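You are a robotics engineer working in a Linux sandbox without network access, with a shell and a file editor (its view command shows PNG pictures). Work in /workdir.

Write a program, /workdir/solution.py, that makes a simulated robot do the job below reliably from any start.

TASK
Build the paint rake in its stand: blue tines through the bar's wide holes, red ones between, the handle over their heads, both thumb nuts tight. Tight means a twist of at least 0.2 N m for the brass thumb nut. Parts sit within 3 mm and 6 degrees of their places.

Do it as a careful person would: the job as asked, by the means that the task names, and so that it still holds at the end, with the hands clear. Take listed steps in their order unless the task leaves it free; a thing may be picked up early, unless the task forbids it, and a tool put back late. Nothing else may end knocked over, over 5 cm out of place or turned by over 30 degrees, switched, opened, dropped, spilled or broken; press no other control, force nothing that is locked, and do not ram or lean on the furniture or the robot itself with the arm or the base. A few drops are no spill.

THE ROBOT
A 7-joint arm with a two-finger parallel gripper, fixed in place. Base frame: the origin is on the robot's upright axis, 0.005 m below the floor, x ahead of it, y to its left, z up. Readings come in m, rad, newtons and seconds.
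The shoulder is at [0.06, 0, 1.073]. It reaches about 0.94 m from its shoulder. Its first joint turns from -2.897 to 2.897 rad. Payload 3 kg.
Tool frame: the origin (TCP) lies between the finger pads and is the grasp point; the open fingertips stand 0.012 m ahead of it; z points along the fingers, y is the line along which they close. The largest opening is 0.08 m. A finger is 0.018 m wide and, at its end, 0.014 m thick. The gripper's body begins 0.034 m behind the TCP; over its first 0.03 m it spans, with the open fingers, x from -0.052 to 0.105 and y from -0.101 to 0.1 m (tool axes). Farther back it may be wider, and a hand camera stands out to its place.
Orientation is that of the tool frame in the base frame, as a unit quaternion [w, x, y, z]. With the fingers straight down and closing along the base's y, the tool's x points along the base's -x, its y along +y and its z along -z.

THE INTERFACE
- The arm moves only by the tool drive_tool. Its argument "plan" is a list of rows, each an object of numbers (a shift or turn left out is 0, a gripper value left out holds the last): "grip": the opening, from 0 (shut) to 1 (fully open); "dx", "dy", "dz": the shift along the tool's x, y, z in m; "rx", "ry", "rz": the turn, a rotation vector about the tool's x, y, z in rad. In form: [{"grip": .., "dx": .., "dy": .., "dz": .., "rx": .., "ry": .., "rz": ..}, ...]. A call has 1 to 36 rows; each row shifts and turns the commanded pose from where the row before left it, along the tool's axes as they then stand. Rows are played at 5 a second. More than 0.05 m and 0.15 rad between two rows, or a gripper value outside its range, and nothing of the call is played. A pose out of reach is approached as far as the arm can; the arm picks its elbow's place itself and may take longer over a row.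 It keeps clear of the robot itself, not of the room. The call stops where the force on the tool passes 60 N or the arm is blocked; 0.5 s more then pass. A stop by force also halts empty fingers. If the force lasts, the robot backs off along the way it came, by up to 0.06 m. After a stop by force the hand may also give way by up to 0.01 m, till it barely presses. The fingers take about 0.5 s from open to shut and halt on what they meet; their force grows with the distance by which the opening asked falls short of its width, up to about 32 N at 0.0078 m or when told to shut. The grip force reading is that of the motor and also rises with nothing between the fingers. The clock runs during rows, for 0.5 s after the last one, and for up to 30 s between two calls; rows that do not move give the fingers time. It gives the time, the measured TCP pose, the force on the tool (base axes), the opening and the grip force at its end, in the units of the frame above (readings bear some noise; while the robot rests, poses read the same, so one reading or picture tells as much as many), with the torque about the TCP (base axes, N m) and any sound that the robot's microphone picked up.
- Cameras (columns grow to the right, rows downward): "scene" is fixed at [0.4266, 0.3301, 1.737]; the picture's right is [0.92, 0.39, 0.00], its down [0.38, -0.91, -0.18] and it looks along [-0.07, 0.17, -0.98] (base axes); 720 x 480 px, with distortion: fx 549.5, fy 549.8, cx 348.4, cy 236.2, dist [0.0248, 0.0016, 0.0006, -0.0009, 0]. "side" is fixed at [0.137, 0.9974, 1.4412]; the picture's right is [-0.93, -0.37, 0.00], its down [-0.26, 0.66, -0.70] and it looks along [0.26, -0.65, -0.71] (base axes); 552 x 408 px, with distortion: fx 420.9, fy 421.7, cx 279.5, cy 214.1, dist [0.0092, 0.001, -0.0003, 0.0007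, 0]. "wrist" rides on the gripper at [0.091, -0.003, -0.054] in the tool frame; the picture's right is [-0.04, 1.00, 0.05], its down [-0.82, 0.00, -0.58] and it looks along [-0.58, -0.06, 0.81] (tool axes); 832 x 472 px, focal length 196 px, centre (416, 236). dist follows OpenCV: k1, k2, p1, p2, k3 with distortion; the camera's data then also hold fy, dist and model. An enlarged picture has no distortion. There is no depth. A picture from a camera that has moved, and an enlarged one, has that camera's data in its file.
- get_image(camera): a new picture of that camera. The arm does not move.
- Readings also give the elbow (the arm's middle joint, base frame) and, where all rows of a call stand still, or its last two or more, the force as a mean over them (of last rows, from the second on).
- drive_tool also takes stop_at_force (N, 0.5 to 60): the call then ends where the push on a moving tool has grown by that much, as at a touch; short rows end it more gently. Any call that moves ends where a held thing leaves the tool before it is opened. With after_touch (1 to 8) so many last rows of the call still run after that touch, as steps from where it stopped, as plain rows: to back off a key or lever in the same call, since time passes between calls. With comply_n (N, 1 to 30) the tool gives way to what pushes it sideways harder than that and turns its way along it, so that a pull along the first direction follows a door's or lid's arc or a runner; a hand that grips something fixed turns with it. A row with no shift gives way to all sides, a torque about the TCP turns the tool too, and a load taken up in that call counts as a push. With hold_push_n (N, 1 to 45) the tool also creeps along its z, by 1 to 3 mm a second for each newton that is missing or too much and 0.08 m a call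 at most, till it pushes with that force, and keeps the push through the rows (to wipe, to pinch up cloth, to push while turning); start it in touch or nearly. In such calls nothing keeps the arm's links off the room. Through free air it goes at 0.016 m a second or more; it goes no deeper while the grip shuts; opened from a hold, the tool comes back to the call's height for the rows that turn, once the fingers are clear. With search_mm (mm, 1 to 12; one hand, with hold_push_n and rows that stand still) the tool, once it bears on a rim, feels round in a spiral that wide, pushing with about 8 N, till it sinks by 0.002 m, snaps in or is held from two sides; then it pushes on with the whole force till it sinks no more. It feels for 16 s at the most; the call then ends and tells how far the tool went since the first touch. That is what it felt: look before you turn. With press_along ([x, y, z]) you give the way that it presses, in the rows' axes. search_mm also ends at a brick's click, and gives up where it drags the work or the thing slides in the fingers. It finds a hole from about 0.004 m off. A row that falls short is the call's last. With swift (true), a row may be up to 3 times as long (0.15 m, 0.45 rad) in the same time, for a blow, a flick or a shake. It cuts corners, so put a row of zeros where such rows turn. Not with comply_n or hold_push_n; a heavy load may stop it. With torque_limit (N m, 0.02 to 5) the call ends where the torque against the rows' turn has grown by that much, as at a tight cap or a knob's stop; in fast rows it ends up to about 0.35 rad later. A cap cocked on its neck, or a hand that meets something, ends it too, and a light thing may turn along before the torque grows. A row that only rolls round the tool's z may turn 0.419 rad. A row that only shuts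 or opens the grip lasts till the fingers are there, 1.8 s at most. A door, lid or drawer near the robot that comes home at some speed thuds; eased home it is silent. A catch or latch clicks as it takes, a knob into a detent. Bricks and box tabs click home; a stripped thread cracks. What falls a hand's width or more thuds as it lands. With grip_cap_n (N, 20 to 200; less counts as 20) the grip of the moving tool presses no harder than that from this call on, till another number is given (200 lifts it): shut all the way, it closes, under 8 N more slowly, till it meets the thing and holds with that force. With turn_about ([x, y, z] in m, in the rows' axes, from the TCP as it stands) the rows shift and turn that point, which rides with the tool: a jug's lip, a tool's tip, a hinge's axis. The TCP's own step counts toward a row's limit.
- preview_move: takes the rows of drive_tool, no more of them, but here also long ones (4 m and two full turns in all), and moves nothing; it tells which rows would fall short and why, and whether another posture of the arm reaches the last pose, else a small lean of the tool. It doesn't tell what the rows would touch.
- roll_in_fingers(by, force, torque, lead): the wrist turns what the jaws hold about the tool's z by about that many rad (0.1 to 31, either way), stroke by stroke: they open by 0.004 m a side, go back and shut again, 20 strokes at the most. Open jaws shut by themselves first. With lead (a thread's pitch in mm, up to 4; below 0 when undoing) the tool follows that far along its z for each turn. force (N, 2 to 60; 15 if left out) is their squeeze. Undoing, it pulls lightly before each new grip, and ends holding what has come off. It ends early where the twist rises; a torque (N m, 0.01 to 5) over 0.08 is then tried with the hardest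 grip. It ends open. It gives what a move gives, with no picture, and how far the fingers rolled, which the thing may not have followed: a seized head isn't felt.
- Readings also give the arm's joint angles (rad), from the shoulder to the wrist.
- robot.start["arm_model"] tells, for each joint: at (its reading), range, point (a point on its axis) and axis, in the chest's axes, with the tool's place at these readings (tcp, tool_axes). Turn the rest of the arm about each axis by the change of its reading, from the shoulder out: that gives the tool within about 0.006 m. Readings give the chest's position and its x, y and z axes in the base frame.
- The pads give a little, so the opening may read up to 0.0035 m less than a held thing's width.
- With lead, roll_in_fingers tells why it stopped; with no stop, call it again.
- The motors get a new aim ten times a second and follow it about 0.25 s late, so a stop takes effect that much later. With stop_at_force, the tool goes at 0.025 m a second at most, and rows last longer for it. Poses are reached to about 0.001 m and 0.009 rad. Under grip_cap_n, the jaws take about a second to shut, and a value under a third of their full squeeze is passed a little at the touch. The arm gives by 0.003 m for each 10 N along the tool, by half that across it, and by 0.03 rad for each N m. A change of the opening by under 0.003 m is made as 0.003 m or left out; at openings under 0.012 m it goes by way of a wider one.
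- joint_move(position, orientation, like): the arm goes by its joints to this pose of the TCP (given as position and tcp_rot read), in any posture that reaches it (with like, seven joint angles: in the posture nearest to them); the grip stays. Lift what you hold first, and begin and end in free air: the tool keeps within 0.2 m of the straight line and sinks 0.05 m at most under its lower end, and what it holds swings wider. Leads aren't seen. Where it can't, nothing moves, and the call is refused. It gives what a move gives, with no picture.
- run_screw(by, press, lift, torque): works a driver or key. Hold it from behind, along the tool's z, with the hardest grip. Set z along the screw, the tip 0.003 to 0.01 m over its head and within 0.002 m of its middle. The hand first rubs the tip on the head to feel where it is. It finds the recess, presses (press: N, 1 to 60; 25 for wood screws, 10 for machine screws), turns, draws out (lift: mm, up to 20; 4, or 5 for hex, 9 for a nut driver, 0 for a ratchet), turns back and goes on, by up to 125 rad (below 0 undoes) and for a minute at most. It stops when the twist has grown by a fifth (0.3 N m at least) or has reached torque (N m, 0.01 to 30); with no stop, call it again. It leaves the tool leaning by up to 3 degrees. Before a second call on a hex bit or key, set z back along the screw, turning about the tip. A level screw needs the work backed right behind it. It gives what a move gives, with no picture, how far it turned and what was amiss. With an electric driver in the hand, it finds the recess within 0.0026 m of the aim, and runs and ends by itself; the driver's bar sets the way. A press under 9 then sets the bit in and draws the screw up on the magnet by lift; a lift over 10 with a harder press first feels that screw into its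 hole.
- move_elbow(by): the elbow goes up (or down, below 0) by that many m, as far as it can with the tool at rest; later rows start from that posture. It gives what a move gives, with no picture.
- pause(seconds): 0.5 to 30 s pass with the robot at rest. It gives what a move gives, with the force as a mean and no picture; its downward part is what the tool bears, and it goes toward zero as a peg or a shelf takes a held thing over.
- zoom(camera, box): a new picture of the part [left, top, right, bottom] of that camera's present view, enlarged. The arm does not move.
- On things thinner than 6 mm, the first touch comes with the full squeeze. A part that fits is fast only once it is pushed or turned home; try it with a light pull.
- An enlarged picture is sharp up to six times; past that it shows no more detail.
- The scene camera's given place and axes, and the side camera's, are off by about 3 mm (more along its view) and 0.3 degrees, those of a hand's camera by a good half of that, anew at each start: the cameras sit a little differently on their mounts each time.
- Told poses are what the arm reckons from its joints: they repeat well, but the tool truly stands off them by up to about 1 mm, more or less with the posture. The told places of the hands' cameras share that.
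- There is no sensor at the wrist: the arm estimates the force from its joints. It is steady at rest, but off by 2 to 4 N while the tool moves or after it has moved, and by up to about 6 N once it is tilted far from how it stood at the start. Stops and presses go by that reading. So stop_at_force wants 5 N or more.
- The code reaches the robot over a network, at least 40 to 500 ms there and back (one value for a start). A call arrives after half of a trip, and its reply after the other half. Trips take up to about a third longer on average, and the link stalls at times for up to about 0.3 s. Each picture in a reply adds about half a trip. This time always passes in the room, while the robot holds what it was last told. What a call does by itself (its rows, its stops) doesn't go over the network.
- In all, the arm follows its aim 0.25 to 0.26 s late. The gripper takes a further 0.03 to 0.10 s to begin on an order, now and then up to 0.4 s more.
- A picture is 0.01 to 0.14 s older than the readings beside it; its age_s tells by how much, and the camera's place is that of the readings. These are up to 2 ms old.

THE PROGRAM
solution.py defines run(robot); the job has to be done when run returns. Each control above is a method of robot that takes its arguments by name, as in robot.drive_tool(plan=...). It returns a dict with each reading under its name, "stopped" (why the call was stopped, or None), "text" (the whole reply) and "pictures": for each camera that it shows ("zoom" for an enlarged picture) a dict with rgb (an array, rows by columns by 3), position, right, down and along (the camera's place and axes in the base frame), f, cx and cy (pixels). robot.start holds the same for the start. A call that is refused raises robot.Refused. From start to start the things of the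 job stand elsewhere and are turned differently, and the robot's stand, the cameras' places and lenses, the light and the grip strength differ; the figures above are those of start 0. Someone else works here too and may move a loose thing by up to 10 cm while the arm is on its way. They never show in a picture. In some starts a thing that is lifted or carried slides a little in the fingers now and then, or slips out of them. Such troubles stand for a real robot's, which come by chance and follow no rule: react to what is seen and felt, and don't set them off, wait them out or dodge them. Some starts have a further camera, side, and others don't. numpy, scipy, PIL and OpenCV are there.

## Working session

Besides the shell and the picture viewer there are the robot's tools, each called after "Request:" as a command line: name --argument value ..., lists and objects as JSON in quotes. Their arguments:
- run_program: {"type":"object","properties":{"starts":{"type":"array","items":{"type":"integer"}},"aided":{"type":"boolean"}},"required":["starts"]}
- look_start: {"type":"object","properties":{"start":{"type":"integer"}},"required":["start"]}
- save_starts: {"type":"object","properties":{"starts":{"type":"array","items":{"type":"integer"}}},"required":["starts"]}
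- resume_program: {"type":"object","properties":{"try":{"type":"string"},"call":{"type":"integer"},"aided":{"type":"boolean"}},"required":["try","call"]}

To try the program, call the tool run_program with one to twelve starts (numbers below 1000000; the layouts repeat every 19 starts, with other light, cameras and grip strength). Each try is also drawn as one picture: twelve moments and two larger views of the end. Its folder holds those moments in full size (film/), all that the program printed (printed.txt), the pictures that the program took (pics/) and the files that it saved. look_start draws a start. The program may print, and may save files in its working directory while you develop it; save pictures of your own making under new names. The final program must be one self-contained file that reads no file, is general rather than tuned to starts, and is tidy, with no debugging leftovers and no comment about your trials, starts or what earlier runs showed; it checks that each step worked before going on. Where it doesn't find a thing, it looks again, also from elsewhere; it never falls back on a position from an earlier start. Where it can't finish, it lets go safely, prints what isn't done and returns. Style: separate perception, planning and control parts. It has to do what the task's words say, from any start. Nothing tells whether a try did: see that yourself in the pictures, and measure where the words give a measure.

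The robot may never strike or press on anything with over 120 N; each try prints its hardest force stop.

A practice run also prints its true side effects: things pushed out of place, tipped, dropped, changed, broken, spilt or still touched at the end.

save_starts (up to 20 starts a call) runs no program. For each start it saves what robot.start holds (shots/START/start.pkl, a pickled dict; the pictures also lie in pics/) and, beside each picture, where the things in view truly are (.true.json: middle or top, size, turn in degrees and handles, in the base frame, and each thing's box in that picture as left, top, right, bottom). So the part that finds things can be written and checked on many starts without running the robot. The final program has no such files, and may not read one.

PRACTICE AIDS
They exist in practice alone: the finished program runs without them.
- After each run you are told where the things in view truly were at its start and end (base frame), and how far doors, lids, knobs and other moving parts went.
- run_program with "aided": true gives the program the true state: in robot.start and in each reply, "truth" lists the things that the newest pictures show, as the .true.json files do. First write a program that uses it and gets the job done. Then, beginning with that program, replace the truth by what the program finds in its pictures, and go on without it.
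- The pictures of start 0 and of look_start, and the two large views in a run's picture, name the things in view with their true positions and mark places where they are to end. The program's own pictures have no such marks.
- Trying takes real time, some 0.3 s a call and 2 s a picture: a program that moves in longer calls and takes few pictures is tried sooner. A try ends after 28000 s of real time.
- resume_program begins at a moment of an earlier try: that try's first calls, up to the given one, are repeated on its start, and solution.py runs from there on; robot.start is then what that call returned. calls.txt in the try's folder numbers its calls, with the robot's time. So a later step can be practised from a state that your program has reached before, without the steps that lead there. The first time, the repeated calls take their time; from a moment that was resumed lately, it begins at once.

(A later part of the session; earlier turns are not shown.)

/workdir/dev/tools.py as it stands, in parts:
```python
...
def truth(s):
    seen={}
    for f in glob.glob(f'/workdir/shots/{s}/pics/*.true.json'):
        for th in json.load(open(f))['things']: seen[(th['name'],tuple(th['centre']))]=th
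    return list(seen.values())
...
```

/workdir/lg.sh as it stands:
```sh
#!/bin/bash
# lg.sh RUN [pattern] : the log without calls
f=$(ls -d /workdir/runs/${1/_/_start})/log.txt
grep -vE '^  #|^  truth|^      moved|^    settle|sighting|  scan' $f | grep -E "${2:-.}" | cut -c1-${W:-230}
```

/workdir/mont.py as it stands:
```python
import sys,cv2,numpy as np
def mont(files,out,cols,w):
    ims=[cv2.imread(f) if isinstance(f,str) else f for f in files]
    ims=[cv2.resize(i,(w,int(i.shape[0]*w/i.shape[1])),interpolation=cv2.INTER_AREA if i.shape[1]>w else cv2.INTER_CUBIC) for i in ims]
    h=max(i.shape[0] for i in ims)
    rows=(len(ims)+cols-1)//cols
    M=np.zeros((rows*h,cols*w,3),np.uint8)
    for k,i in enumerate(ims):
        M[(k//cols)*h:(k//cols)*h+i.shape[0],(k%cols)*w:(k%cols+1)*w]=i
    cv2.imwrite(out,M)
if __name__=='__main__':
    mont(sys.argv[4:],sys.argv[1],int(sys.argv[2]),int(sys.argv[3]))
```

```bash
cd /workdir && cat dev/tracer.py dev/chaos.py resume.py show.py dev/tools.py dev/ed.py; ls runs | tail -8
```

```text
# ---- development tracing (not part of the final program) ----
import pickle as _pickle, traceback as _tb, time as _time
np.set_printoptions(precision=2, suppress=True, linewidth=250)
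_S = dict(t0=_time.time(), log=None, pics=0, calls=globals().get('_CALL0', 0), rec=[], ids={})
_make_view = make_view
def make_view(picture, hand):
    v = _make_view(picture, hand); _S['ids'][id(v.rgb)] = picture.get('_n'); return v
def _kind(p):
    return next((k for k, s in SHAPES.items() if s is p.shape), 'part')
def _src(a):
    if isinstance(a, Part): return f"Part(SHAPES[{_kind(a)!r}],{_src(a.pose)},{_src(a.scale)})"
    if isinstance(a, Pose): return f"Pose({_src(a.R)},{_src(a.p)})"
    if isinstance(a, np.ndarray): return f"np.array({a.tolist()}).reshape({a.shape})"
    if isinstance(a, dict): return '{' + ','.join(f'{k!r}:{_src(v)}' for k, v in a.items() if k not in ('robot', 'bench', 'troubles')) + '}'
    if isinstance(a, list): return '[' + ','.join(map(_src, a)) + ']'
    if isinstance(a, tuple): return '(' + ''.join(_src(b) + ',' for b in a) + ')'
    return repr(a)
def _fmt(a):
    if isinstance(a, ValueError): return _tb.format_exc()
    if isinstance(a, Job):
        open(f"state_{_S['calls']}.txt", 'w').write(_src((vars(a), vars(a.bench), a.robot.mount_error, a.robot.grip, a.robot.aim)))
        return f"at call {_S['calls']} real {_time.time() - _S['t0']:.0f} cpu {_time.process_time():.0f}"
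    if isinstance(a, Part): return f"<{_kind(a)} {a.pose.p} yaw {np.degrees(a.pose.yaw):.2f} tilt {np.degrees(a.pose.tilt):.1f} sup {a.support:.2f}>"
    if isinstance(a, View): return f"[pic {_S['ids'].get(id(a.rgb))} rec {len(_S['rec'])}]"
    if isinstance(a, Pose): return f"<{a.p} {np.degrees(turn_vector(a.R))}>"
    if isinstance(a, (float, np.floating)): return f"{a:.2f}"
    return str(a)
def trace(*args):
    print(*map(_fmt, args), file=_S['log'], flush=True)
    v = next((a for a in args if isinstance(a, View)), None)
    if v is not None:
        dots = []
        for p in args:
            if isinstance(p, Part):
                m = EdgeMatch(v, p, 0.8); dots.append(np.column_stack([v.project(p.at(m.points)), m.hits(p)]).astype(np.float32))
        _S['rec'].append(dict(tag=args[0].strip(), pic=_S['ids'].get(id(v.rgb)), cam=(v.camera.R, v.camera.p), hand=(v.hand.pose.R, v.hand.pose.p, 2 * v.hand.shape[-3].low[1]),
            parts=[(_kind(p), p.pose.R, p.pose.p, p.scale) for p in args if isinstance(p, Part)], dots=dots))
class _Proxy:
    def __init__(s, api): s._a = api; s.start = api.start; s.Refused = api.Refused; s._last = set()
    def __getattr__(s, name):
        def call(**k):
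            d = {a: b for a, b in k.items() if a != 'plan'}
            try: r = getattr(s._a, name)(**k)
            except s._a.Refused as e:
                trace('  # REFUSED', name, d, e); raise
            _S['calls'] += 1
            for p in r.get('pictures', {}).values(): p['_n'] = _S['pics']; _S['pics'] += 1
            if 'position' in r and not r.get('pictures'):
                known = ('clock', 'position', 'tcp_rot', 'wrist_force', 'moment', 'opening', 'grip_force', 'joint', 'elbow', 'chest', 'mean force', 'stopped')
                extra = [l for l in r['text'].split('\n') if not l.startswith(known)]
                trace(f"  #{_S['calls']}", name[:5], len(k.get('plan', [])), d or '', 't', r['clock'], np.array(r['position']) * 1000, 'F', r['wrist_force'], 'Mz', r['moment'][2], 'open', r['opening'] * 1000, r['grip_force'], 'q', np.array(r['joint angles'])[[2, 3, 6]], *(['STOP', r['stopped'].replace('the force on the tool changed by as much as was asked', 'TOUCH').split('; the commanded')[0]] if r['stopped'] else []), *extra)
            if r.get('truth'):
                now = {(t['name'], tuple(t['centre']), t['yaw'], t['tilt']) for t in r['truth'] if any(w in t['name'] for w in ('rake', 'tine', 'nut'))}
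                if now - s._last: trace('  truth', *sorted(now - s._last))
                s._last |= now
            return r
        return call
_run = run
def run(robot):
    _S['log'] = open('log.txt', 'w'); t0 = _time.time()
    try: _run(_Proxy(robot))
    except Exception:
        trace('CRASH', _tb.format_exc()); print('CRASH', _tb.format_exc()[-300:])
    trace('END real', _time.time() - t0, 'pics', _S['pics'])
    _pickle.dump(_S['rec'], open('rec.pkl', 'wb'))
_trace0 = trace
def trace(*args):
    _trace0(*args)
    if _time.time() - _S['t0'] > globals().get('_LIMIT', 2000) and args[0] not in ('CRASH', 'END'): raise KeyError('development time limit')


_C = dict(armed=False, count=0, job=None)
_play = Robot.play
def _chaos_play(self, poses, **o):
    if _C['armed'] and self.holds and _C['job'].load and not o:
        if _C['count'] < len(poses):
            k = _C['count']; _C['armed'] = False
            _play(self, poses[:k + 1]); trace('TESTDROP', self.pose.p)
            self.grip = self.opening + 7; _play(self, (poses[k + 1:k + 3] or [self.aim])); self.grip = 0; _play(self, [self.aim])
            self.reply['stopped'] = 'TEST DROP'
            return False
        _C['count'] -= len(poses)
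    return _play(self, poses, **o)
Robot.play = _chaos_play
_steps = Job.steps
def _chaos_steps(self):
    _C['job'] = self; rng = np.random.default_rng(int(abs(self.robot.pose.p[0]) * 10) + globals().get('_SEED', 0))
    def wrap_step(name, step):
        def go():
            if not self.again:
                _C['armed'] = any(w in name for w in _DROP); _C['count'] = int(rng.integers(2, 12))
            step()
        return go
    return [(n, wrap_step(n, s)) for n, s in _steps(self)][:_LAST]
Job.steps = _chaos_steps
# resume.py RUN 'step name prefix' : builds a solution.py that goes on from that step of an earlier try
import sys,re,glob,os
d=glob.glob(f"/workdir/runs/{sys.argv[1].replace('_','_start')}")[0]
a=sys.argv[2]
m=re.search(r'^(STEP|AGAIN) (.*?) at call (%s) '%a if a.isdigit() else r'^(STEP) (%s.*?) at call (\d+)'%re.escape(a),open(d+'/log.txt').read(),re.M)
again,name,call=m.group(1)=='AGAIN',m.group(2),int(m.group(3))
n=int(sys.argv[3]) if len(sys.argv)>3 else 99
open('/workdir/dev/resume_extra.py','w').write(f'''

_CALL0 = {call}
def run(robot):
    job = Job(Robot(robot))
    j, b, job.robot.mount_error, job.robot.grip, job.robot.aim = {open(d+f'/state_{call}.txt').read()}
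    vars(job).update(j); vars(job.bench).update(b)
    if 'before' in globals(): before(job)
    steps = job.steps()
    steps = steps[[n for n, _ in steps].index({name!r}):][:{n}]
    first = steps[0][1]
    def step():
        job.again = job.again or {again}
        first()
    left = job.work([({name!r}, step)] + steps[1:])
    job.withdraw()
    print('left', [n for n, _ in left])
''')
os.system('/workdir/build.sh dev /workdir/dev/resume_extra.py '+' '.join(sys.argv[4:]));print(os.path.basename(d),call)
exec(open('/workdir/dev/tools.py').read())
ims=[]
for a in sys.argv[1:]:
    if '_' in a: R=Run(a.replace('_','_start'))
    elif a.lstrip('-').isdigit(): ims.append(R.image(int(a)%len(R.rec)))
    else: ims+=[R.image(i) for i,r in enumerate(R.rec) if r['tag']==a]
n=len(ims);mont(ims,'/workdir/v/m1.png',1 if n==1 else 2 if n<=4 else 3,832 if n<=2 else 700 if n<=4 else 560)
import glob,json,pickle,os,sys,time
exec(''.join(open(f).read() for f in sorted(glob.glob('/workdir/src/*.py'))))
sys.path.insert(0,'/workdir')
from mont import mont
np.set_printoptions(precision=2,suppress=True,linewidth=200)
def truth(s):
    seen={}
    for f in glob.glob(f'/workdir/shots/{s}/pics/*.true.json'):
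        for th in json.load(open(f))['things']: seen[(th['name'],tuple(th['centre']))]=th
    return list(seen.values())
def true_scale(T):
    t=[q for q in T if 'rake stand' in q['name']][0]
    b=[q for q in T if 'rake bar' in q['name']][0]
    s=(t['size'][0]+b['size'][0])/.502;return np.array([s,s,(t['size'][2]+b['size'][2])/.112])
def true_parts(T,kind):
    sc=true_scale(T);name={'bar':'rake bar','stand':'rake stand','handle':'rake handle','nut':'thumb nut','block':'tine block','head':' tine'}[kind]
    out=[]
    for t in T:
        if t['name'].endswith(name):
            p=np.array(t['centre'])*1000;p[2]=t['foot_top_z'][0]*1000+(44*sc[2] if kind=='head' else 0)
            out.append(Part(SHAPES[kind],upright(p,np.radians(t['yaw'])),sc))
    return out
def tool_of(r):
    q=r['tcp_rot'];return Pose(Rotation.from_quat([q[1],q[2],q[3],q[0]]).as_matrix(),np.array(r['position'])*1000)
def draw(view,parts,reach=0.8,others=(),k=1):
    im=cv2.resize(np.clip(view.rgb,0,255).astype(np.uint8)[...,::-1],None,fx=k,fy=k,interpolation=cv2.INTER_CUBIC).copy()
    for part in parts:
        m=EdgeMatch(view,part,reach,others)
        for u,h in zip(view.project(part.at(m.points)),m.hits(part)):
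            cv2.circle(im,tuple(np.round(((u+.5)*k-.5)*16).astype(int)),16,(0,255,0) if h>.5 else (255,0,255),-1,cv2.LINE_AA,4)
    return im
def trace(*a): pass
class Run:
    def __init__(s,d):
        s.d=glob.glob(f'/workdir/runs/{d}')[0];s.rec=pickle.load(open(s.d+'/rec.pkl','rb'))
        s.files=[f for f in sorted(glob.glob(s.d+'/pics/*.png'),key=lambda f:int(os.path.basename(f).split('_')[0])) if not os.path.basename(f).startswith('000')]
    def view(s,i):
        r=s.rec[i];f=s.files[r['pic']];p=json.load(open(f[:-3]+'json'));p['rgb']=cv2.imread(f)[...,::-1]
        return replace(make_view(p,hand_model(Pose(*r['hand'][:2]),r['hand'][2])),camera=Pose(*r['cam']))
    def parts(s,i): return [Part(SHAPES.get(k),Pose(R,p),sc) for k,R,p,sc in s.rec[i]['parts']]
    def image(s,i):
        im=np.clip(s.view(i).rgb,0,255).astype(np.uint8)[...,::-1].copy()
        for d in s.rec[i]['dots']:
            for u in d: cv2.circle(im,tuple(np.round(u[:2]*16).astype(int)),14,(0,255,0) if u[2]>.5 else (255,0,255),-1,cv2.LINE_AA,4)
        cv2.putText(im,f"{i} {s.rec[i]['tag']}",(5,25),0,.8,(0,255,255),2);return im
import re
def sub(f,old,new,count=1):
    import glob
    p=glob.glob(f'/workdir/src/{f}*')[0];s=open(p).read()
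    assert s.count(old)>=1,(f,old[:60]); assert count==0 or s.count(old)==count,(f,'many',old[:60])
    open(p,'w').write(s.replace(old,new))
def fun(f,name,new):
    """replace a function or method by name"""
    import glob,ast
    p=glob.glob(f'/workdir/src/{f}*')[0];s=open(p).read();L=s.split('\n')
    n=[n for n in ast.walk(ast.parse(s)) if isinstance(n,(ast.FunctionDef,ast.ClassDef)) and n.name==name];assert len(n)==1,(f,name,len(n))
    n=n[0];a=min([n.lineno]+[d.lineno for d in n.decorator_list])-1;b=n.end_lineno
    if not new:
        while b<len(L)-2 and not L[b].strip(): b+=1
    L[a:b]=new.strip('\n').split('\n') if new else []
    open(p,'w').write('\n'.join(L))
015_start4
015_start5
016_start15
017_start15
018_start6
018_start7
018_start8
018_start9
```

```bash
cd /workdir && W=200 ./lg.sh 018_7 | head -90; cat runs/018_start7/printed.txt | head -30; ls runs/018_start7
```

```text
STEP finding the parts at call 2 real 1 cpu 0
bar [pic 2 rec 0] <bar [438.89 334.33 798.64] yaw 130.71 tilt 0.0 sup 0.00>
calibrated [-1.71 -0.18  1.75] [ 2.44 -0.26  1.47] <bar [439.99 333.57 796.54] yaw 130.59 tilt 0.0 sup 0.88> [104.52 104.52 105.52]
survey [pic 1 rec 8] <stand [487.41 458.13 796.54] yaw 138.75 tilt 0.0 sup 0.75> <handle [673.4  151.96 796.54] yaw 134.58 tilt 0.0 sup 0.99> <nut [673.6  260.07 796.54] yaw 76.00 tilt 0.0 sup 0.96> <
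  candidates stand [pic 10 rec 9] <stand [482.42 457.82 796.54] yaw 138.85 tilt 0.0 sup 0.69>
inspect stand [pic 10 rec 10] <stand [482.42 457.82 796.54] yaw 138.85 tilt 0.0 sup 0.69>
clutter 5500 5131
STEP the bar in the stand at call 27 real 25 cpu 7
inspect bar [pic 14 rec 14] <bar [439.77 333.45 796.54] yaw 130.58 tilt 0.0 sup 1.00>
      option <[433.29 341.03 810.23] [163.52 -75.24   0.  ]> 47.35 stretch 421.32 room 19.35 cost 5.42
  last look [pic 15 rec 15] <bar [439.94 333.39 796.54] yaw 130.56 tilt 0.0 sup 0.98> [ 0.14 -0.04 -0.16]
  in hand [pic 16 rec 16] <bar [446.67 416.15 879.23] yaw 139.02 tilt 0.2 sup 1.00> [ 9.97  0.   13.87] [10.18  0.02 14.15] [ 0.    0.02 -0.23]
  stand again [pic 16 rec 17] <stand [481.12 460.08 795.98] yaw 139.09 tilt 0.0 sup 0.73> [-1.31  2.26 -0.55]
  down [-0.17 -0.4   8.63]
  in hand [pic 17 rec 18] <bar [480.36 460.01 862.62] yaw 139.00 tilt 0.7 sup 0.99> [10.18  0.02 14.15] [10.19  0.02 14.16] [-0.01 -0.08 -0.18]
  in hand [pic 18 rec 19] <bar [444.47 418.89 878.73] yaw 139.01 tilt 0.2 sup 0.99> [10.19  0.02 14.16] [10.17  0.05 14.17] [-0.08 -0.09 -0.19]
  stand again [pic 18 rec 20] <stand [481.26 459.62 795.86] yaw 139.13 tilt 0.0 sup 0.63> [ 0.14 -0.46 -0.12]
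  down [ 0.32 -0.09  9.14]
  in hand [pic 19 rec 21] <bar [481.83 460.42 863.32] yaw 139.00 tilt 0.4 sup 0.98> [10.17  0.05 14.17] [10.16  0.05 14.22] [-0.03 -0.26 -0.15]
  in hand [pic 20 rec 22] <bar [444.98 418.13 878.73] yaw 139.12 tilt 0.3 sup 0.99> [10.16  0.05 14.22] [10.15  0.04 14.23] [-0.02 -0.25 -0.14]
  stand again [pic 20 rec 23] <stand [481.13 459.92 795.75] yaw 139.12 tilt 0.0 sup 0.65> [-0.13  0.3  -0.11]
  down [-0.34 -0.15  8.93]
  in hand [pic 21 rec 24] <bar [480.08 460.77 862.77] yaw 139.07 tilt 0.6 sup 0.99> [10.15  0.04 14.23] [10.15  0.05 14.23] [ 0.   -0.36 -0.13]
  in hand [pic 22 rec 25] <bar [444.44 418.23 878.62] yaw 139.13 tilt 0.1 sup 0.99> [10.15  0.05 14.23] [10.13  0.06 14.25] [-0.03 -0.38 -0.13]
  stand again [pic 22 rec 26] <stand [481.09 460.21 795.56] yaw 139.09 tilt 0.0 sup 0.63> [-0.04  0.3  -0.19]
  down [ 0.38 -0.4   9.12]
  in hand [pic 23 rec 27] <bar [479.87 460.35 862.89] yaw 139.06 tilt 0.7 sup 0.99> [10.13  0.06 14.25] [10.11  0.05 14.29] [-0.07 -0.59 -0.11]
  in hand [pic 24 rec 28] <bar [445.25 419.07 877.94] yaw 139.02 tilt 0.2 sup 0.99> [10.11  0.05 14.29] [10.1   0.08 14.3 ] [-0.12 -0.6  -0.11]
  stand again [pic 24 rec 29] <stand [481.19 460.22 795.44] yaw 139.08 tilt 0.0 sup 0.71> [ 0.1   0.01 -0.11]
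  down [0.1  0.28 9.23]
  in hand [pic 25 rec 30] <bar [480.3  459.89 862.96] yaw 139.15 tilt 0.6 sup 0.99> [10.1   0.08 14.3 ] [10.07  0.06 14.32] [-0.07 -0.8  -0.11]
  in hand [pic 26 rec 31] <bar [444.15 419.01 878.51] yaw 138.72 tilt 0.3 sup 0.99> [10.07  0.06 14.32] [10.06  0.07 14.35] [-0.07 -0.82 -0.11]
  stand again [pic 26 rec 32] <stand [481.01 460.27 795.52] yaw 139.08 tilt 0.0 sup 0.73> [-0.18  0.05  0.08]
  down [-0.51  0.16  9.04]
  in hand [pic 27 rec 33] <bar [480.45 459.65 862.77] yaw 139.07 tilt 0.7 sup 0.99> [10.06  0.07 14.35] [10.05  0.08 14.37] [-0.11 -0.95 -0.1 ]
  in hand [pic 28 rec 34] <bar [444.52 418.76 878.13] yaw 139.07 tilt 0.4 sup 1.00> [10.05  0.08 14.37] [10.03  0.1  14.38] [-0.17 -0.95 -0.1 ]
  stand again [pic 28 rec 35] <stand [480.88 460.19 795.56] yaw 139.11 tilt 0.0 sup 0.69> [-0.13 -0.08  0.04]
  down [ 0.23  0.38 10.18]
  in hand [pic 29 rec 36] <bar [481.69 460.7  863.77] yaw 139.09 tilt 0.2 sup 0.98> [10.03  0.1  14.38] [10.03  0.08 14.4 ] [-0.12 -1.03 -0.07]
TROUBLE the bar in the stand the part does not go down on its seat
AGAIN the bar in the stand at call 100 real 117 cpu 8
  candidates stand [pic 30 rec 37]
inspect stand [pic 30 rec 38] None <stand [480.88 460.19 795.56] yaw 139.11 tilt 0.0 sup 0.69>
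  candidates stand [pic 31 rec 39]
  candidates stand [pic 32 rec 40]
  candidates stand [pic 33 rec 41]
  candidates stand [pic 34 rec 42]
  candidates stand [pic 35 rec 43] <stand [482.46 457.77 796.54] yaw 138.90 tilt 0.0 sup 0.53>
  candidates stand [pic 36 rec 44]
inspect stand [pic 36 rec 45] None <stand [482.46 457.77 796.54] yaw 138.90 tilt 0.0 sup 0.53>
  candidates stand [pic 37 rec 46]
  candidates stand [pic 38 rec 47]
  candidates stand [pic 39 rec 48] <stand [487.39 458.12 796.54] yaw 138.74 tilt 0.0 sup 0.75>
  candidates stand [pic 40 rec 49]
inspect stand [pic 40 rec 50] None <stand [487.39 458.12 796.54] yaw 138.74 tilt 0.0 sup 0.75>
  candidates stand [pic 41 rec 51] <stand [482.39 458.13 796.54] yaw 138.93 tilt 0.0 sup 0.62>
  candidates stand [pic 42 rec 52] <stand [487.41 458.05 796.54] yaw 138.74 tilt 0.0 sup 0.72> <stand [460.71 481.09 796.54] yaw 138.69 tilt 0.0 sup 0.42>
  candidates stand [pic 43 rec 53]
inspect stand [pic 43 rec 54] None <stand [460.71 481.09 796.54] yaw 138.69 tilt 0.0 sup 0.42>
  candidates stand [pic 44 rec 55]
  candidates stand [pic 45 rec 56] <stand [487.37 458.12 796.54] yaw 138.74 tilt 0.0 sup 0.73>
  candidates stand [pic 46 rec 57]
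  candidates stand [pic 47 rec 58]
  candidates stand [pic 48 rec 59]
  candidates stand [pic 49 rec 60] <stand [471.4  472.04 796.54] yaw 138.63 tilt 0.0 sup 0.43>
  candidates stand [pic 50 rec 61]
inspect stand [pic 50 rec 62] None <stand [471.4  472.04 796.54] yaw 138.63 tilt 0.0 sup 0.43>
TROUBLE the bar in the stand the stand was not found
AGAIN the bar in the stand at call 138 real 225 cpu 22
  candidates stand [pic 51 rec 63] <stand [482.45 458.02 796.54] yaw 138.88 tilt 0.0 sup 0.52>
  candidates stand [pic 52 rec 64]
inspect stand [pic 52 rec 65] None <stand [482.45 458.02 796.54] yaw 138.88 tilt 0.0 sup 0.52>
  candidates stand [pic 53 rec 66]
  candidates stand [pic 54 rec 67]
  candidates stand [pic 55 rec 68] <stand [487.5  458.07 796.54] yaw 138.73 tilt 0.0 sup 0.75> <stand [460.27 481.5  796.54] yaw 138.83 tilt 0.0 sup 0.43>
  candidates stand [pic 56 rec 69]
inspect stand [pic 56 rec 70] None <stand [487.5  458.07 796.54] yaw 138.73 tilt 0.0 sup 0.75>
  candidates stand [pic 57 rec 71]
inspect stand [pic 57 rec 72] None <stand [460.27 481.5  796.54] yaw 138.83 tilt 0.0 sup 0.43>
  candidates stand [pic 58 rec 73] <stand [482.51 458.1  796.54] yaw 138.90 tilt 0.0 sup 0.64>
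  candidates stand [pic 59 rec 74] <stand [487.55 457.97 796.54] yaw 138.72 tilt 0.0 sup 0.69> <stand [460.53 481.29 796.54] yaw 138.76 tilt 0.0 sup 0.44>
  candidates stand [pic 60 rec 75]
inspect stand [pic 60 rec 76] None <stand [460.53 481.29 796.54] yaw 138.76 tilt 0.0 sup 0.44>
  candidates stand [pic 61 rec 77]
  candidates stand [pic 62 rec 78] <stand [487.43 458.04 796.54] yaw 138.75 tilt 0.0 sup 0.75>
  candidates stand [pic 63 rec 79]
  candidates stand [pic 64 rec 80]
  candidates stand [pic 65 rec 81]
  candidates stand [pic 66 rec 82]
TROUBLE the bar in the stand the stand was not found
the bar in the stand: the part does not go down on its seat
the bar in the stand: the stand was not found
the bar in the stand: the stand was not found
the bar in the stand: the stand was not found
the bar in the stand: the part does not go down on its seat
the bar in the stand: the stand was not found
Not done: the bar in the stand, tine 1 (blue), tine 2 (red), tine 3 (red), tine 4 (red), tine 5 (red), tine 6 (blue)
calls.txt
film
film.png
log.txt
pics
printed.txt
rec.pkl
solution.py
state_100.txt
state_138.txt
state_166.txt
state_196.txt
state_2.txt
state_27.txt
state_285.txt
state_325.txt
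```

```bash
cd /workdir && grep -m3 truth runs/018_start7/log.txt | cut -c1-1500; python3 - <<'E'
exec(open('dev/tools.py').read())
T=truth(7)
for t in T: print(t['name'],t['centre'],t['size'],t['yaw'],t['foot_top_z'])
E
python3 show.py 018_7 8 10 17 18 20 38
```

```text
  truth ('brass thumb nut', (0.669, 0.26, 0.804), -107.0, 0) ('brass thumb nut', (0.688, 0.382, 0.804), -98.0, 0) ('broad blue tine', (0.292, 0.595, 0.832), -162.0, 0) ('broad blue tine', (0.312, 0.654, 0.832), -64.0, 0) ('fine red tine', (0.272, 0.632, 0.832), -160.0, 0) ('fine red tine', (0.312, 0.558, 0.832), -96.0, 0) ('fine red tine', (0.332, 0.617, 0.832), 64.0, 0) ('fine red tine', (0.352, 0.58, 0.832), 41.0, 0) ('grey rake stand', (0.483, 0.457, 0.83), -41.0, 0) ('rake bar', (0.44, 0.333, 0.822), -50.0, 0) ('rake handle', (0.668, 0.153, 0.818), -45.0, 0) ('tine block', (0.312, 0.606, 0.823), -62.0, 0)
  truth ('rake bar', (0.447, 0.416, 0.904), -41.0, 0)
  truth ('rake bar', (0.481, 0.459, 0.904), -41.0, 0)
grey rake stand [0.483, 0.457, 0.83] [0.274, 0.073, 0.067] -41.0 [0.797, 0.864]
rake bar [0.44, 0.333, 0.822] [0.251, 0.031, 0.051] -50.0 [0.797, 0.847]
broad blue tine [0.292, 0.595, 0.832] [0.014, 0.014, 0.059] -162.0 [0.803, 0.862]
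fine red tine [0.272, 0.632, 0.832] [0.014, 0.014, 0.059] -160.0 [0.803, 0.862]
fine red tine [0.312, 0.558, 0.832] [0.014, 0.014, 0.059] -96.0 [0.803, 0.862]
fine red tine [0.332, 0.617, 0.832] [0.014, 0.014, 0.059] 64.0 [0.803, 0.862]
fine red tine [0.352, 0.58, 0.832] [0.014, 0.014, 0.059] 41.0 [0.803, 0.862]
broad blue tine [0.312, 0.654, 0.832] [0.014, 0.014, 0.059] -64.0 [0.803, 0.862]
rake handle [0.668, 0.153, 0.818] [0.251, 0.031, 0.042] -45.0 [0.797, 0.839]
brass thumb nut [0.688, 0.382, 0.804] [0.027, 0.027, 0.015] -98.0 [0.797, 0.811]
brass thumb nut [0.669, 0.26, 0.804] [0.027, 0.027, 0.015] -107.0 [0.797, 0.811]
tine block [0.312, 0.606, 0.823] [0.12, 0.084, 0.053] -62.0 [0.797, 0.849]
```

View /workdir/v/m1.png

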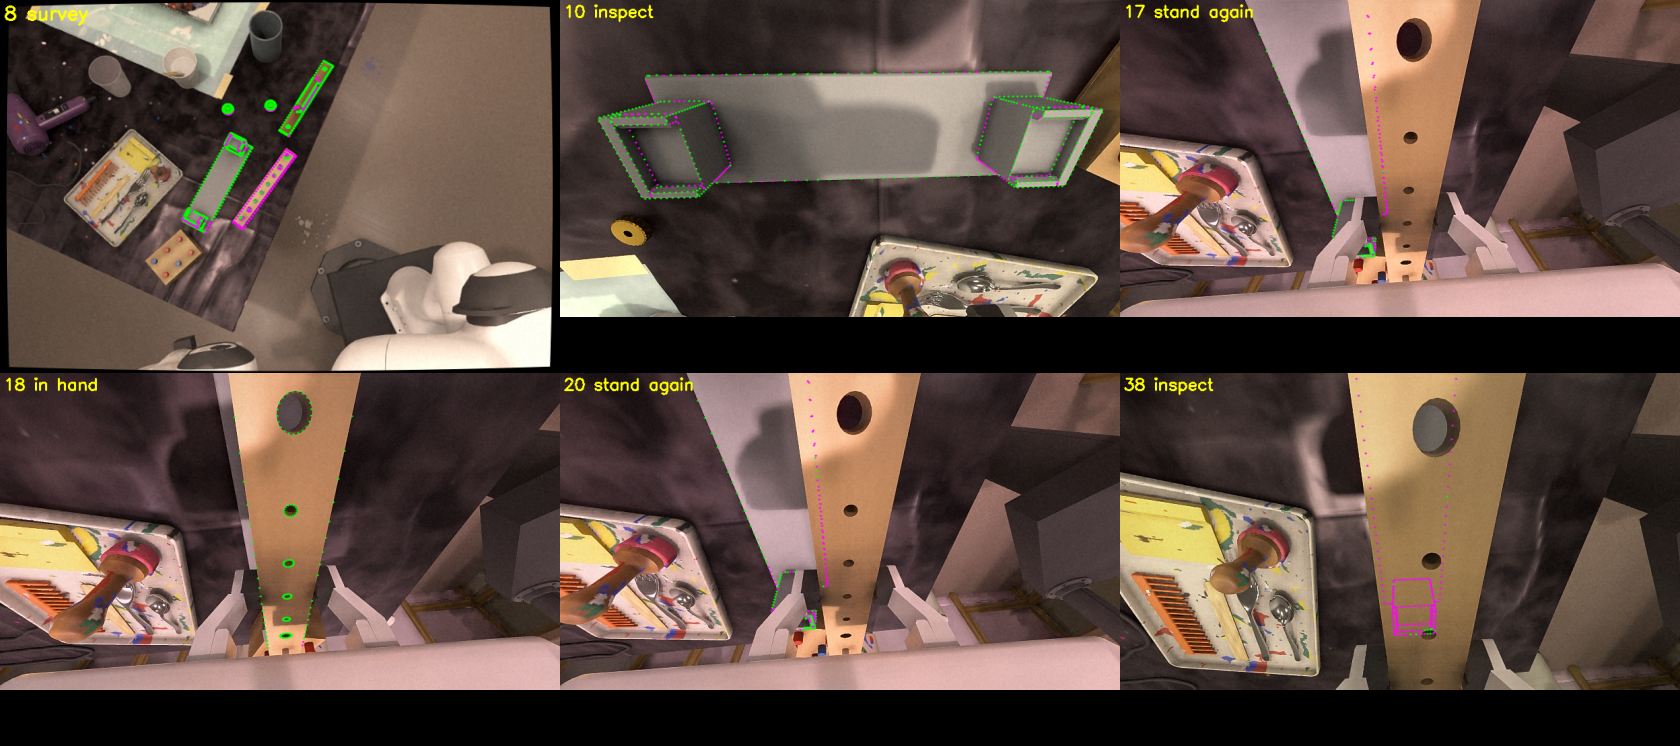

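```bash
cd /workdir && grep -n TROUBLE runs/018_start9/log.txt | cut -c1-150; n=$(grep -n 'cut short (None)' runs/018_start9/log.txt | head -1 | cut -d: -f1); sed -n "$((n-22)),$((n+14))p" runs/018_start9/log.txt | grep -v moved | cut -c1-260
```

```text
96:TROUBLE tine 1 (blue) a move was cut short (TEST DROP)
166:TROUBLE tine 2 (red) a move was cut short (TEST DROP)
239:TROUBLE tine 3 (red) a move was cut short (TEST DROP)
308:TROUBLE tine 4 (red) a move was cut short (TEST DROP)
375:TROUBLE tine 5 (red) a move was cut short (None)
380:TROUBLE tine 5 (red) a move was cut short (None)
385:TROUBLE tine 5 (red) a move was cut short (None)
390:TROUBLE tine 5 (red) a move was cut short (None)
395:TROUBLE tine 5 (red) a move was cut short (None)
400:TROUBLE tine 5 (red) a move was cut short (None)
  truth ('fine red tine', (0.385, 0.534, 0.866), 128.0, 0)
  in hand [pic 51 rec 102] <red [385.33 534.03 881.95] yaw 79.74 tilt 0.2 sup 0.97> [-1.81  0.   10.53] [-2.01 -0.12 10.4 ] [ 0.09 36.75 -0.03]
  #163 drive 3  t 249.60 [384.2 527.4 879.2] F [-1.3, 0.2, -0.7] Mz -0.23 open 12.70 64.40 q [-0.18  1.98  1.17]
  truth ('fine red tine', (0.385, 0.535, 0.856), 128.0, 0)
    settle 0.23
  #164 drive 13 {'stop_at_force': 7} t 252.70 [383.8 526.9 867.2] F [-0.8, 0.2, -1.6] Mz -0.25 open 12.70 63.80 q [-0.16  1.98  1.13]
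  truth ('broad blue tine', (0.327, 0.606, 0.81), -81.0, 0) ('fine red tine', (0.385, 0.535, 0.845), 128.0, 1)
  #165 drive 3 {'stop_at_force': 12} t 253.90 [383.9 526.5 862.4] F [-1.6, 2.6, -1.5] Mz -0.14 open 12.70 64.30 q [-0.15  1.99  1.09]
  truth ('fine red tine', (0.385, 0.534, 0.84), 128.0, 1)
  #166 drive 3 {'stop_at_force': 12} t 255.10 [383.9 526.5 854.7] F [-2.5, 1.2, 0.4] Mz -0.17 open 12.70 63.20 q [-0.15  2.    1.02]
  truth ('fine red tine', (0.385, 0.534, 0.832), 128.0, 1)
  tine down [-0.36 -0.87 22.15]
  #167 drive 1  t 256.10 [383.9 526.5 854.7] F [-0.6, 1.4, 0.6] Mz -0.17 open 24.80 0.10 q [-0.15  2.    1.03]
  truth ('fine red tine', (0.385, 0.535, 0.81), 128.0, 0)
  #168 drive 3  t 257.30 [384.3 526.9 884.3] F [-2.2, 1.4, -1.5] Mz -0.36 open 24.80 0.00 q [-0.2   1.94  1.27]
  head [pic 52 rec 103] <head [385.43 535.   825.12] yaw 128.81 tilt 0.0 sup 0.87> [ 0.12  0.25 -0.3 ]
STEP tine 5 (red) at call 169 real 147 cpu 11
      option <[179.4  738.85 818.96] [162.34 -77.76   0.  ]> 24 stretch 662.11 room 28.30 cost 0.00
  #170 drive 17  t 259.10 [344.4 565.9 935.7] F [-3.1, 2.7, -0.5] Mz -0.32 open 24.80 0.10 q [-0.26  1.59  2.08] out of reach, approached as far as the arm can: row 5 (row 5: joint 6, 7 at its end (1 is at the shoulder); short by 0.025 m and 0.087 rad)
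TROUBLE tine 5 (red) a move was cut short (None)
  #171 drive 6  t 260.90 [344.4 565.9 935.7] F [-3.0, 2.7, -0.5] Mz -0.30 open 24.80 0.00 q [-0.27  1.59  2.08]
  #172 drive 1  t 261.70 [344.4 565.9 935.7] F [-3.0, 2.7, -0.6] Mz -0.30 open 24.80 0.10 q [-0.27  1.59  2.08]
AGAIN tine 5 (red) at call 172 real 149 cpu 11
  #173 drive 13  t 263.10 [344.6 565.5 934.4] F [-1.8, 2.2, -1.4] Mz -0.30 open 80.00 0.10 q [-0.27  1.6   2.09] out of reach, approached as far as the arm can: row 2 (row 2: joint 6, 7 at its end (1 is at the shoulder); short by 0.005 m and 0.087 rad)
TROUBLE tine 5 (red) a move was cut short (None)
  #174 drive 6  t 264.90 [344.5 565.6 934.5] F [-1.7, 2.3, -1.3] Mz -0.32 open 80.00 0.10 q [-0.27  1.6   2.09]
  #175 drive 1  t 265.70 [344.5 565.6 934.5] F [-1.7, 2.2, -1.3] Mz -0.30 open 80.00 0.10 q [-0.27  1.6   2.09]
AGAIN tine 5 (red) at call 175 real 150 cpu 11
  #176 drive 13  t 266.70 [345.  564.5 933.8] F [-1.0, 4.1, -0.8] Mz -0.16 open 80.00 0.10 q [-0.26  1.6   2.09] out of reach, approached as far as the arm can: row 2 (row 2: joint 6, 7 at its end (1 is at the shoulder); short by 0.005 m and 0.087 rad)
TROUBLE tine 5 (red) a move was cut short (None)
  #177 drive 6  t 268.50 [344.7 564.7 933.8] F [-0.5, 3.3, -0.5] Mz -0.17 open 80.00 0.00 q [-0.27  1.6   2.09]
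  #178 drive 1  t 269.30 [344.8 564.7 933.8] F [-0.6, 3.4, -0.5] Mz -0.18 open 80.00 0.10 q [-0.27  1.6   2.09]
AGAIN tine 5 (red) at call 178 real 152 cpu 11
  #179 drive 13  t 270.30 [345.8 564.3 932.8] F [-1.2, 3.5, 0.0] Mz -0.05 open 80.00 0.10 q [-0.27  1.61  2.09] out of reach, approached as far as the arm can: row 2 (row 2: joint 6, 7 at its end (1 is at the shoulder); short by 0.005 m and 0.087 rad)
```

```bash
cd /workdir && grep -n TROUBLE runs/018_start8/log.txt | cut -c1-150; n=$(grep -n 'TROUBLE' runs/018_start8/log.txt | grep -v 'TEST DROP' | head -1 | cut -d: -f1); sed -n "$((n-16)),$((n+4))p" runs/018_start8/log.txt | grep -v moved | cut -c1-330
```

```text
104:TROUBLE tine 1 (blue) a move was cut short (TEST DROP)
176:TROUBLE tine 2 (red) a move was cut short (TEST DROP)
216:TROUBLE tine 2 (red) a move was cut short (stopped in row 21: the force on the tool passed its limit at 71 N (the readings are from after the stop
248:TROUBLE tine 2 (red) a move was cut short (stopped in row 22: the force on the tool passed its limit at 76 N (the readings are from after the stop
281:TROUBLE tine 2 (red) a move was cut short (stopped in row 23: the force on the tool passed its limit at 72 N (the readings are from after the stop
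325:TROUBLE tine 2 (red) something is in the fingers' way
359:TROUBLE tine 2 (red) something is in the fingers' way
  candidates red [pic 36 rec 57]
inspect red [pic 36 rec 58] None <red [330.88 549.73 930.02] yaw 160.55 tilt 0.0 sup 0.00>
  #100 drive 6  t 170.40 [ 318.8  525.  1117. ] F [-0.7, 0.4, -3.5] Mz -0.13 open 79.50 0.00 q [0.07 1.85 0.  ]
  candidates red [pic 37 rec 59] <red [280.95 536.48 874.91] yaw 159.29 tilt 86.3 sup 0.65>
  #102 drive 6  t 173.50 [ 293.   577.2 1038.9] F [0.9, -0.7, -3.7] Mz -0.20 open 79.50 0.10 q [0.11 1.82 0.03]
  candidates red [pic 38 rec 60] <red [280.83 532.91 886.62] yaw 93.08 tilt 82.8 sup 0.79>
inspect red [pic 38 rec 61] <red [280.83 532.91 886.62] yaw 93.08 tilt 82.8 sup 0.79>
  #104 drive 12  t 177.40 [ 294.   528.6 1043.7] F [0.0, 0.2, -1.7] Mz -0.21 open 79.50 0.00 q [ 0.21  2.   -1.21]
  two views [pic 38 rec 62] <red [281.08 533.3  884.16] yaw 153.18 tilt 84.2 sup 0.89> -0.41
  two views [pic 39 rec 63] <red [281.08 533.3  884.16] yaw 153.18 tilt 84.2 sup 0.89>
      option <[281.65 551.86 893.33] [-145.18  -73.97  -37.07]> 61.82 stretch 422.61 room -1.86 cost 270.31
  #106 drive 21  t 187.30 [281.3 552.9 961.5] F [0.0, -0.6, -2.8] Mz -0.26 open 61.60 0.00 q [ 0.09  2.33 -2.35] STOP stopped in row 21: the force on the tool passed its limit at 71 N (the readings are from after the stop) stops so far: 1, the hardest at 71 N
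  truth ('broad blue tine', (0.37, 0.526, 0.941), 148.0, 0) ('grey rake stand', (0.428, 0.475, 0.916), -41.0, 0) ('rake bar', (0.428, 0.475, 0.972), -42.0, 0)
TROUBLE tine 2 (red) a move was cut short (stopped in row 21: the force on the tool passed its limit at 71 N (the readings are from after the stop); the commanded pose is now the measured one)
  #107 drive 6  t 189.30 [281.9 552.6 961.9] F [0.0, -0.6, -2.6] Mz -0.23 open 61.60 0.00 q [ 0.1   2.33 -2.35] stops so far: 1, the hardest at 71 N
  #108 drive 6  t 191.30 [ 281.1  552.  1039.1] F [0.0, -0.7, -3.7] Mz -0.31 open 61.60 0.00 q [ 0.19  2.31 -2.6 ] stops so far: 1, the hardest at 71 N
AGAIN tine 2 (red) at call 108 real 112 cpu 15
  #109 drive 30  t 198.40 [ 448.7  497.4 1039.3] F [-1.0, 0.2, -2.1] Mz -0.15 open 79.50 0.10 q [-0.08  1.79  0.03] stops so far: 1, the hardest at 71 N
```

```bash
cd /workdir && python3 - <<'E'
import pickle
s=pickle.load(open('shots/9/start.pkl','rb'))
print(s.keys())
m=s['arm_model']
print(m if not isinstance(m,dict) else '\n'.join(f'{k}: {v}' for k,v in m.items()))
E
sed -n '165,176p' runs/018_start9/calls.txt | cut -c1-600
```

```text
dict_keys(['stopped', 'text', 'clock', 'position', 'tcp_rot', 'wrist_force', 'moment', 'opening', 'grip_force', 'joint angles', 'elbow', 'chest position', 'chest axes', 'pictures', 'arm_model'])
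at: [1.24948, -0.44995, 0.0274, 2.61782, 0.01396, 0.97424, 1.26693]
range: [[-2.86234, 2.86234], [-1.72788, 1.72788], [-2.86234, 2.86234], [0.10472, 3.03687], [-2.86234, 2.86234], [-0.57596, 3.12414], [-3.64774, 2.07694]]
point: [[0.06, 0.0, 0.0], [0.06, 0.0, 0.0], [0.0166, -0.1304, 0.2846], [0.0379, -0.0592, 0.3204], [0.146, 0.2883, 0.1727], [0.146, 0.2883, 0.1727], [0.1724, 0.3722, 0.0657]]
axis: [[0.0, 0.0, 1.0], [-0.9488, 0.3159, 0.0], [-0.1374, -0.4126, 0.9005], [-0.9562, 0.2924, -0.0119], [0.2482, 0.7888, -0.5623], [-0.954, 0.2999, -0.0003], [0.0002, -0.0005, -1.0]]
slides: [False, False, False, False, False, False, False]
tcp: [0.1724, 0.3721, -0.0343]
tool_axes: [[-1.0, 0.0007, -0.0002], [0.0007, 1.0, -0.0006], [0.0002, -0.0005, -1.0]]
165 253.9 s drive_tool
166 255.1 s drive_tool
167 256.1 s drive_tool
168 257.3 s drive_tool
169 257.4 s zoom
170 259.1 s drive_tool
171 260.9 s drive_tool
172 261.7 s drive_tool
173 263.1 s drive_tool
174 264.9 s drive_tool
175 265.7 s drive_tool
176 266.7 s drive_tool
```

```bash
cd /workdir && python3 show.py 018_8 59 62 63; ls runs/018_start8/film
```

```text
00_0s.png
01_9s.png
02_34s.png
03_57s.png
04_82s.png
05_98s.png
06_131s.png
07_159s.png
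08_198s.png
09_237s.png
10_299s.png
11_342s.png
```

View /workdir/v/m1.png

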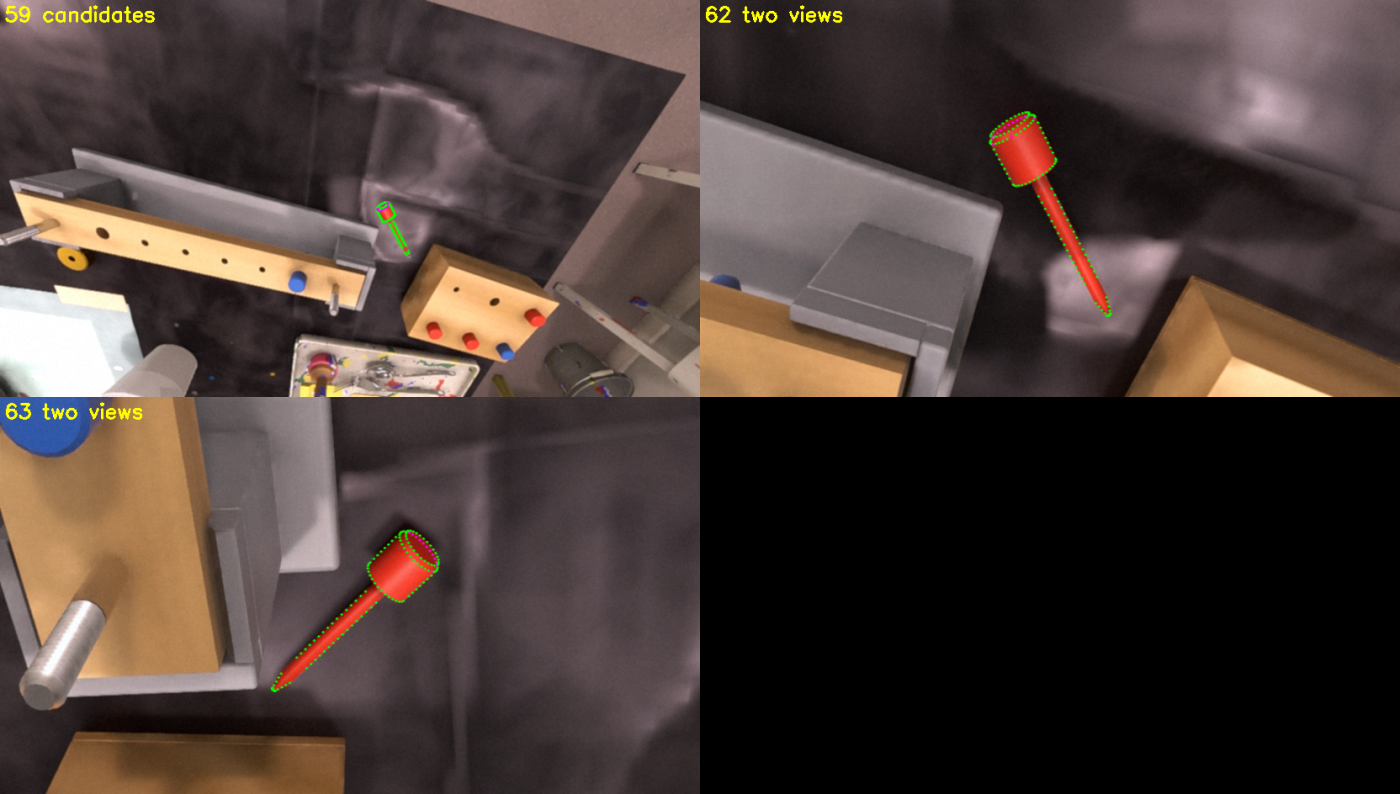

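```bash
cd /workdir && for r in 015_4 015_5 016_15; do echo == $r; W=170 ./lg.sh $r | awk '/STEP the handle/,/STEP the first nut/' | grep -E 'track bar|down|seated'; W=170 ./lg.sh $r 'stand again|inspect stand|bar seated'; done; grep -h -B1 -A1 'left the tool\|leaves the tool\|slipped\|has left' runs/0*/log.txt | cut -c1-260 | head -12
```

```text
== 015_4
  track bar [pic 39 rec 47] <bar [380.07 692.79 797.4 ] yaw 147.85 tilt 0.0 sup 0.97> [-0.04 -0.73 -0.02]
  track bar [pic 42 rec 51] <bar [380.07 692.69 797.69] yaw 147.83 tilt 0.0 sup 0.98> [-0.05  0.09  0.29]
  down [-0.15  0.65 -1.54]
  track bar [pic 44 rec 54] <bar [379.5  692.34 797.73] yaw 147.80 tilt 0.0 sup 0.96> [0.3  0.59 0.04]
  down [-0.33  1.28  0.01]
  track bar [pic 46 rec 57] <bar [380.34 692.86 797.35] yaw 147.88 tilt 0.0 sup 0.89> [-0.43 -0.89 -0.38]
handle seated [pic 46 rec 58] <handle [379.44 693.92 822.71] yaw 147.88 tilt 0.5 sup 0.98> [ 1.32 -0.42 -0.44]
inspect stand [pic 10 rec 9] <stand [380.65 691.59 743.04] yaw 147.83 tilt 0.0 sup 0.74>
  stand again [pic 16 rec 16] <stand [380.66 692.21 742.39] yaw 147.99 tilt 0.0 sup 0.66> [-0.    0.6  -0.44]
bar seated <bar [380.75 692.2  797.44] yaw 147.95 tilt 0.1 sup 0.97> -0.18
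== 015_5
  track bar [pic 41 rec 51] <bar [481.05 445.62 912.36] yaw 139.65 tilt 0.0 sup 0.91> [0.33 0.22 0.04]
  track bar [pic 44 rec 55] <bar [480.89 445.81 912.75] yaw 139.57 tilt 0.0 sup 0.87> [ 0.24 -0.04  0.39]
  down [ 0.09 -0.2  12.25]
  track bar [pic 46 rec 58] <bar [480.11 446.34 913.04] yaw 139.56 tilt 0.0 sup 0.85> [0.94 0.1  0.3 ]
  down [-0.18  0.18 15.12]
  track bar [pic 48 rec 61] <bar [479.82 446.51 913.36] yaw 139.57 tilt 0.0 sup 0.89> [0.33 0.06 0.32]
  down [ 0.76 -0.93 -2.85]
  track bar [pic 50 rec 64] <bar [480.33 446.27 912.45] yaw 139.64 tilt 0.0 sup 0.83> [-0.54 -0.14 -0.91]
handle seated [pic 50 rec 65] <handle [481.44 446.1  941.07] yaw 139.33 tilt 0.9 sup 0.99> [-0.96 -0.59  0.44]
inspect stand [pic 10 rec 10] <stand [479.89 445.52 852.86] yaw 139.64 tilt 0.0 sup 0.59>
  stand again [pic 16 rec 17] <stand [480.02 445.66 853.83] yaw 139.84 tilt 0.0 sup 0.67> [0.12 0.14 1.1 ]
  stand again [pic 18 rec 20] <stand [480.28 445.83 853.18] yaw 139.96 tilt 0.0 sup 0.65> [ 0.26  0.16 -0.65]
bar seated <bar [480.8  445.35 912.39] yaw 139.68 tilt 0.2 sup 0.95> -0.06
== 016_15
      option <[677.98 314.51 735.4 ] [-148.14  -53.69  -54.36]> 37.50 stretch 546.65 room 99.11 cost 0.00
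  #223 drive 12  t 365.80 [822.8 401.3 847.5] F [-1.7, -0.9, 1.3] Mz 0.07 open 0.00 23.90 q [ 0.44  1.16 -3.18] STOP stopped in row 4: the held thing left the tool
  truth ('brass thumb nut', (0.848, 0.348, 0.725), -143.0, 180)
--
  truth ('rake bar', (0.343, 0.527, 0.742), -33.0, 0)
  #34 drive 5  t 56.60 [357.8 558.5 807.1] F [0.0, -0.4, -1.1] Mz 0.08 open 0.00 43.40 q [ 0.1   1.88 -1.39] STOP stopped in row 4: the held thing left the tool
  truth ('rake bar', (0.343, 0.523, 0.742), -33.0, 0)
TROUBLE the bar in the stand a move was cut short (stopped in row 4: the held thing left the tool; the commanded pose is now the measured one)
  #35 drive 6  t 58.70 [357.7 558.4 806.7] F [-0.3, -0.5, -1.4] Mz 0.10 open 0.00 43.80 q [ 0.1   1.88 -1.39]
```

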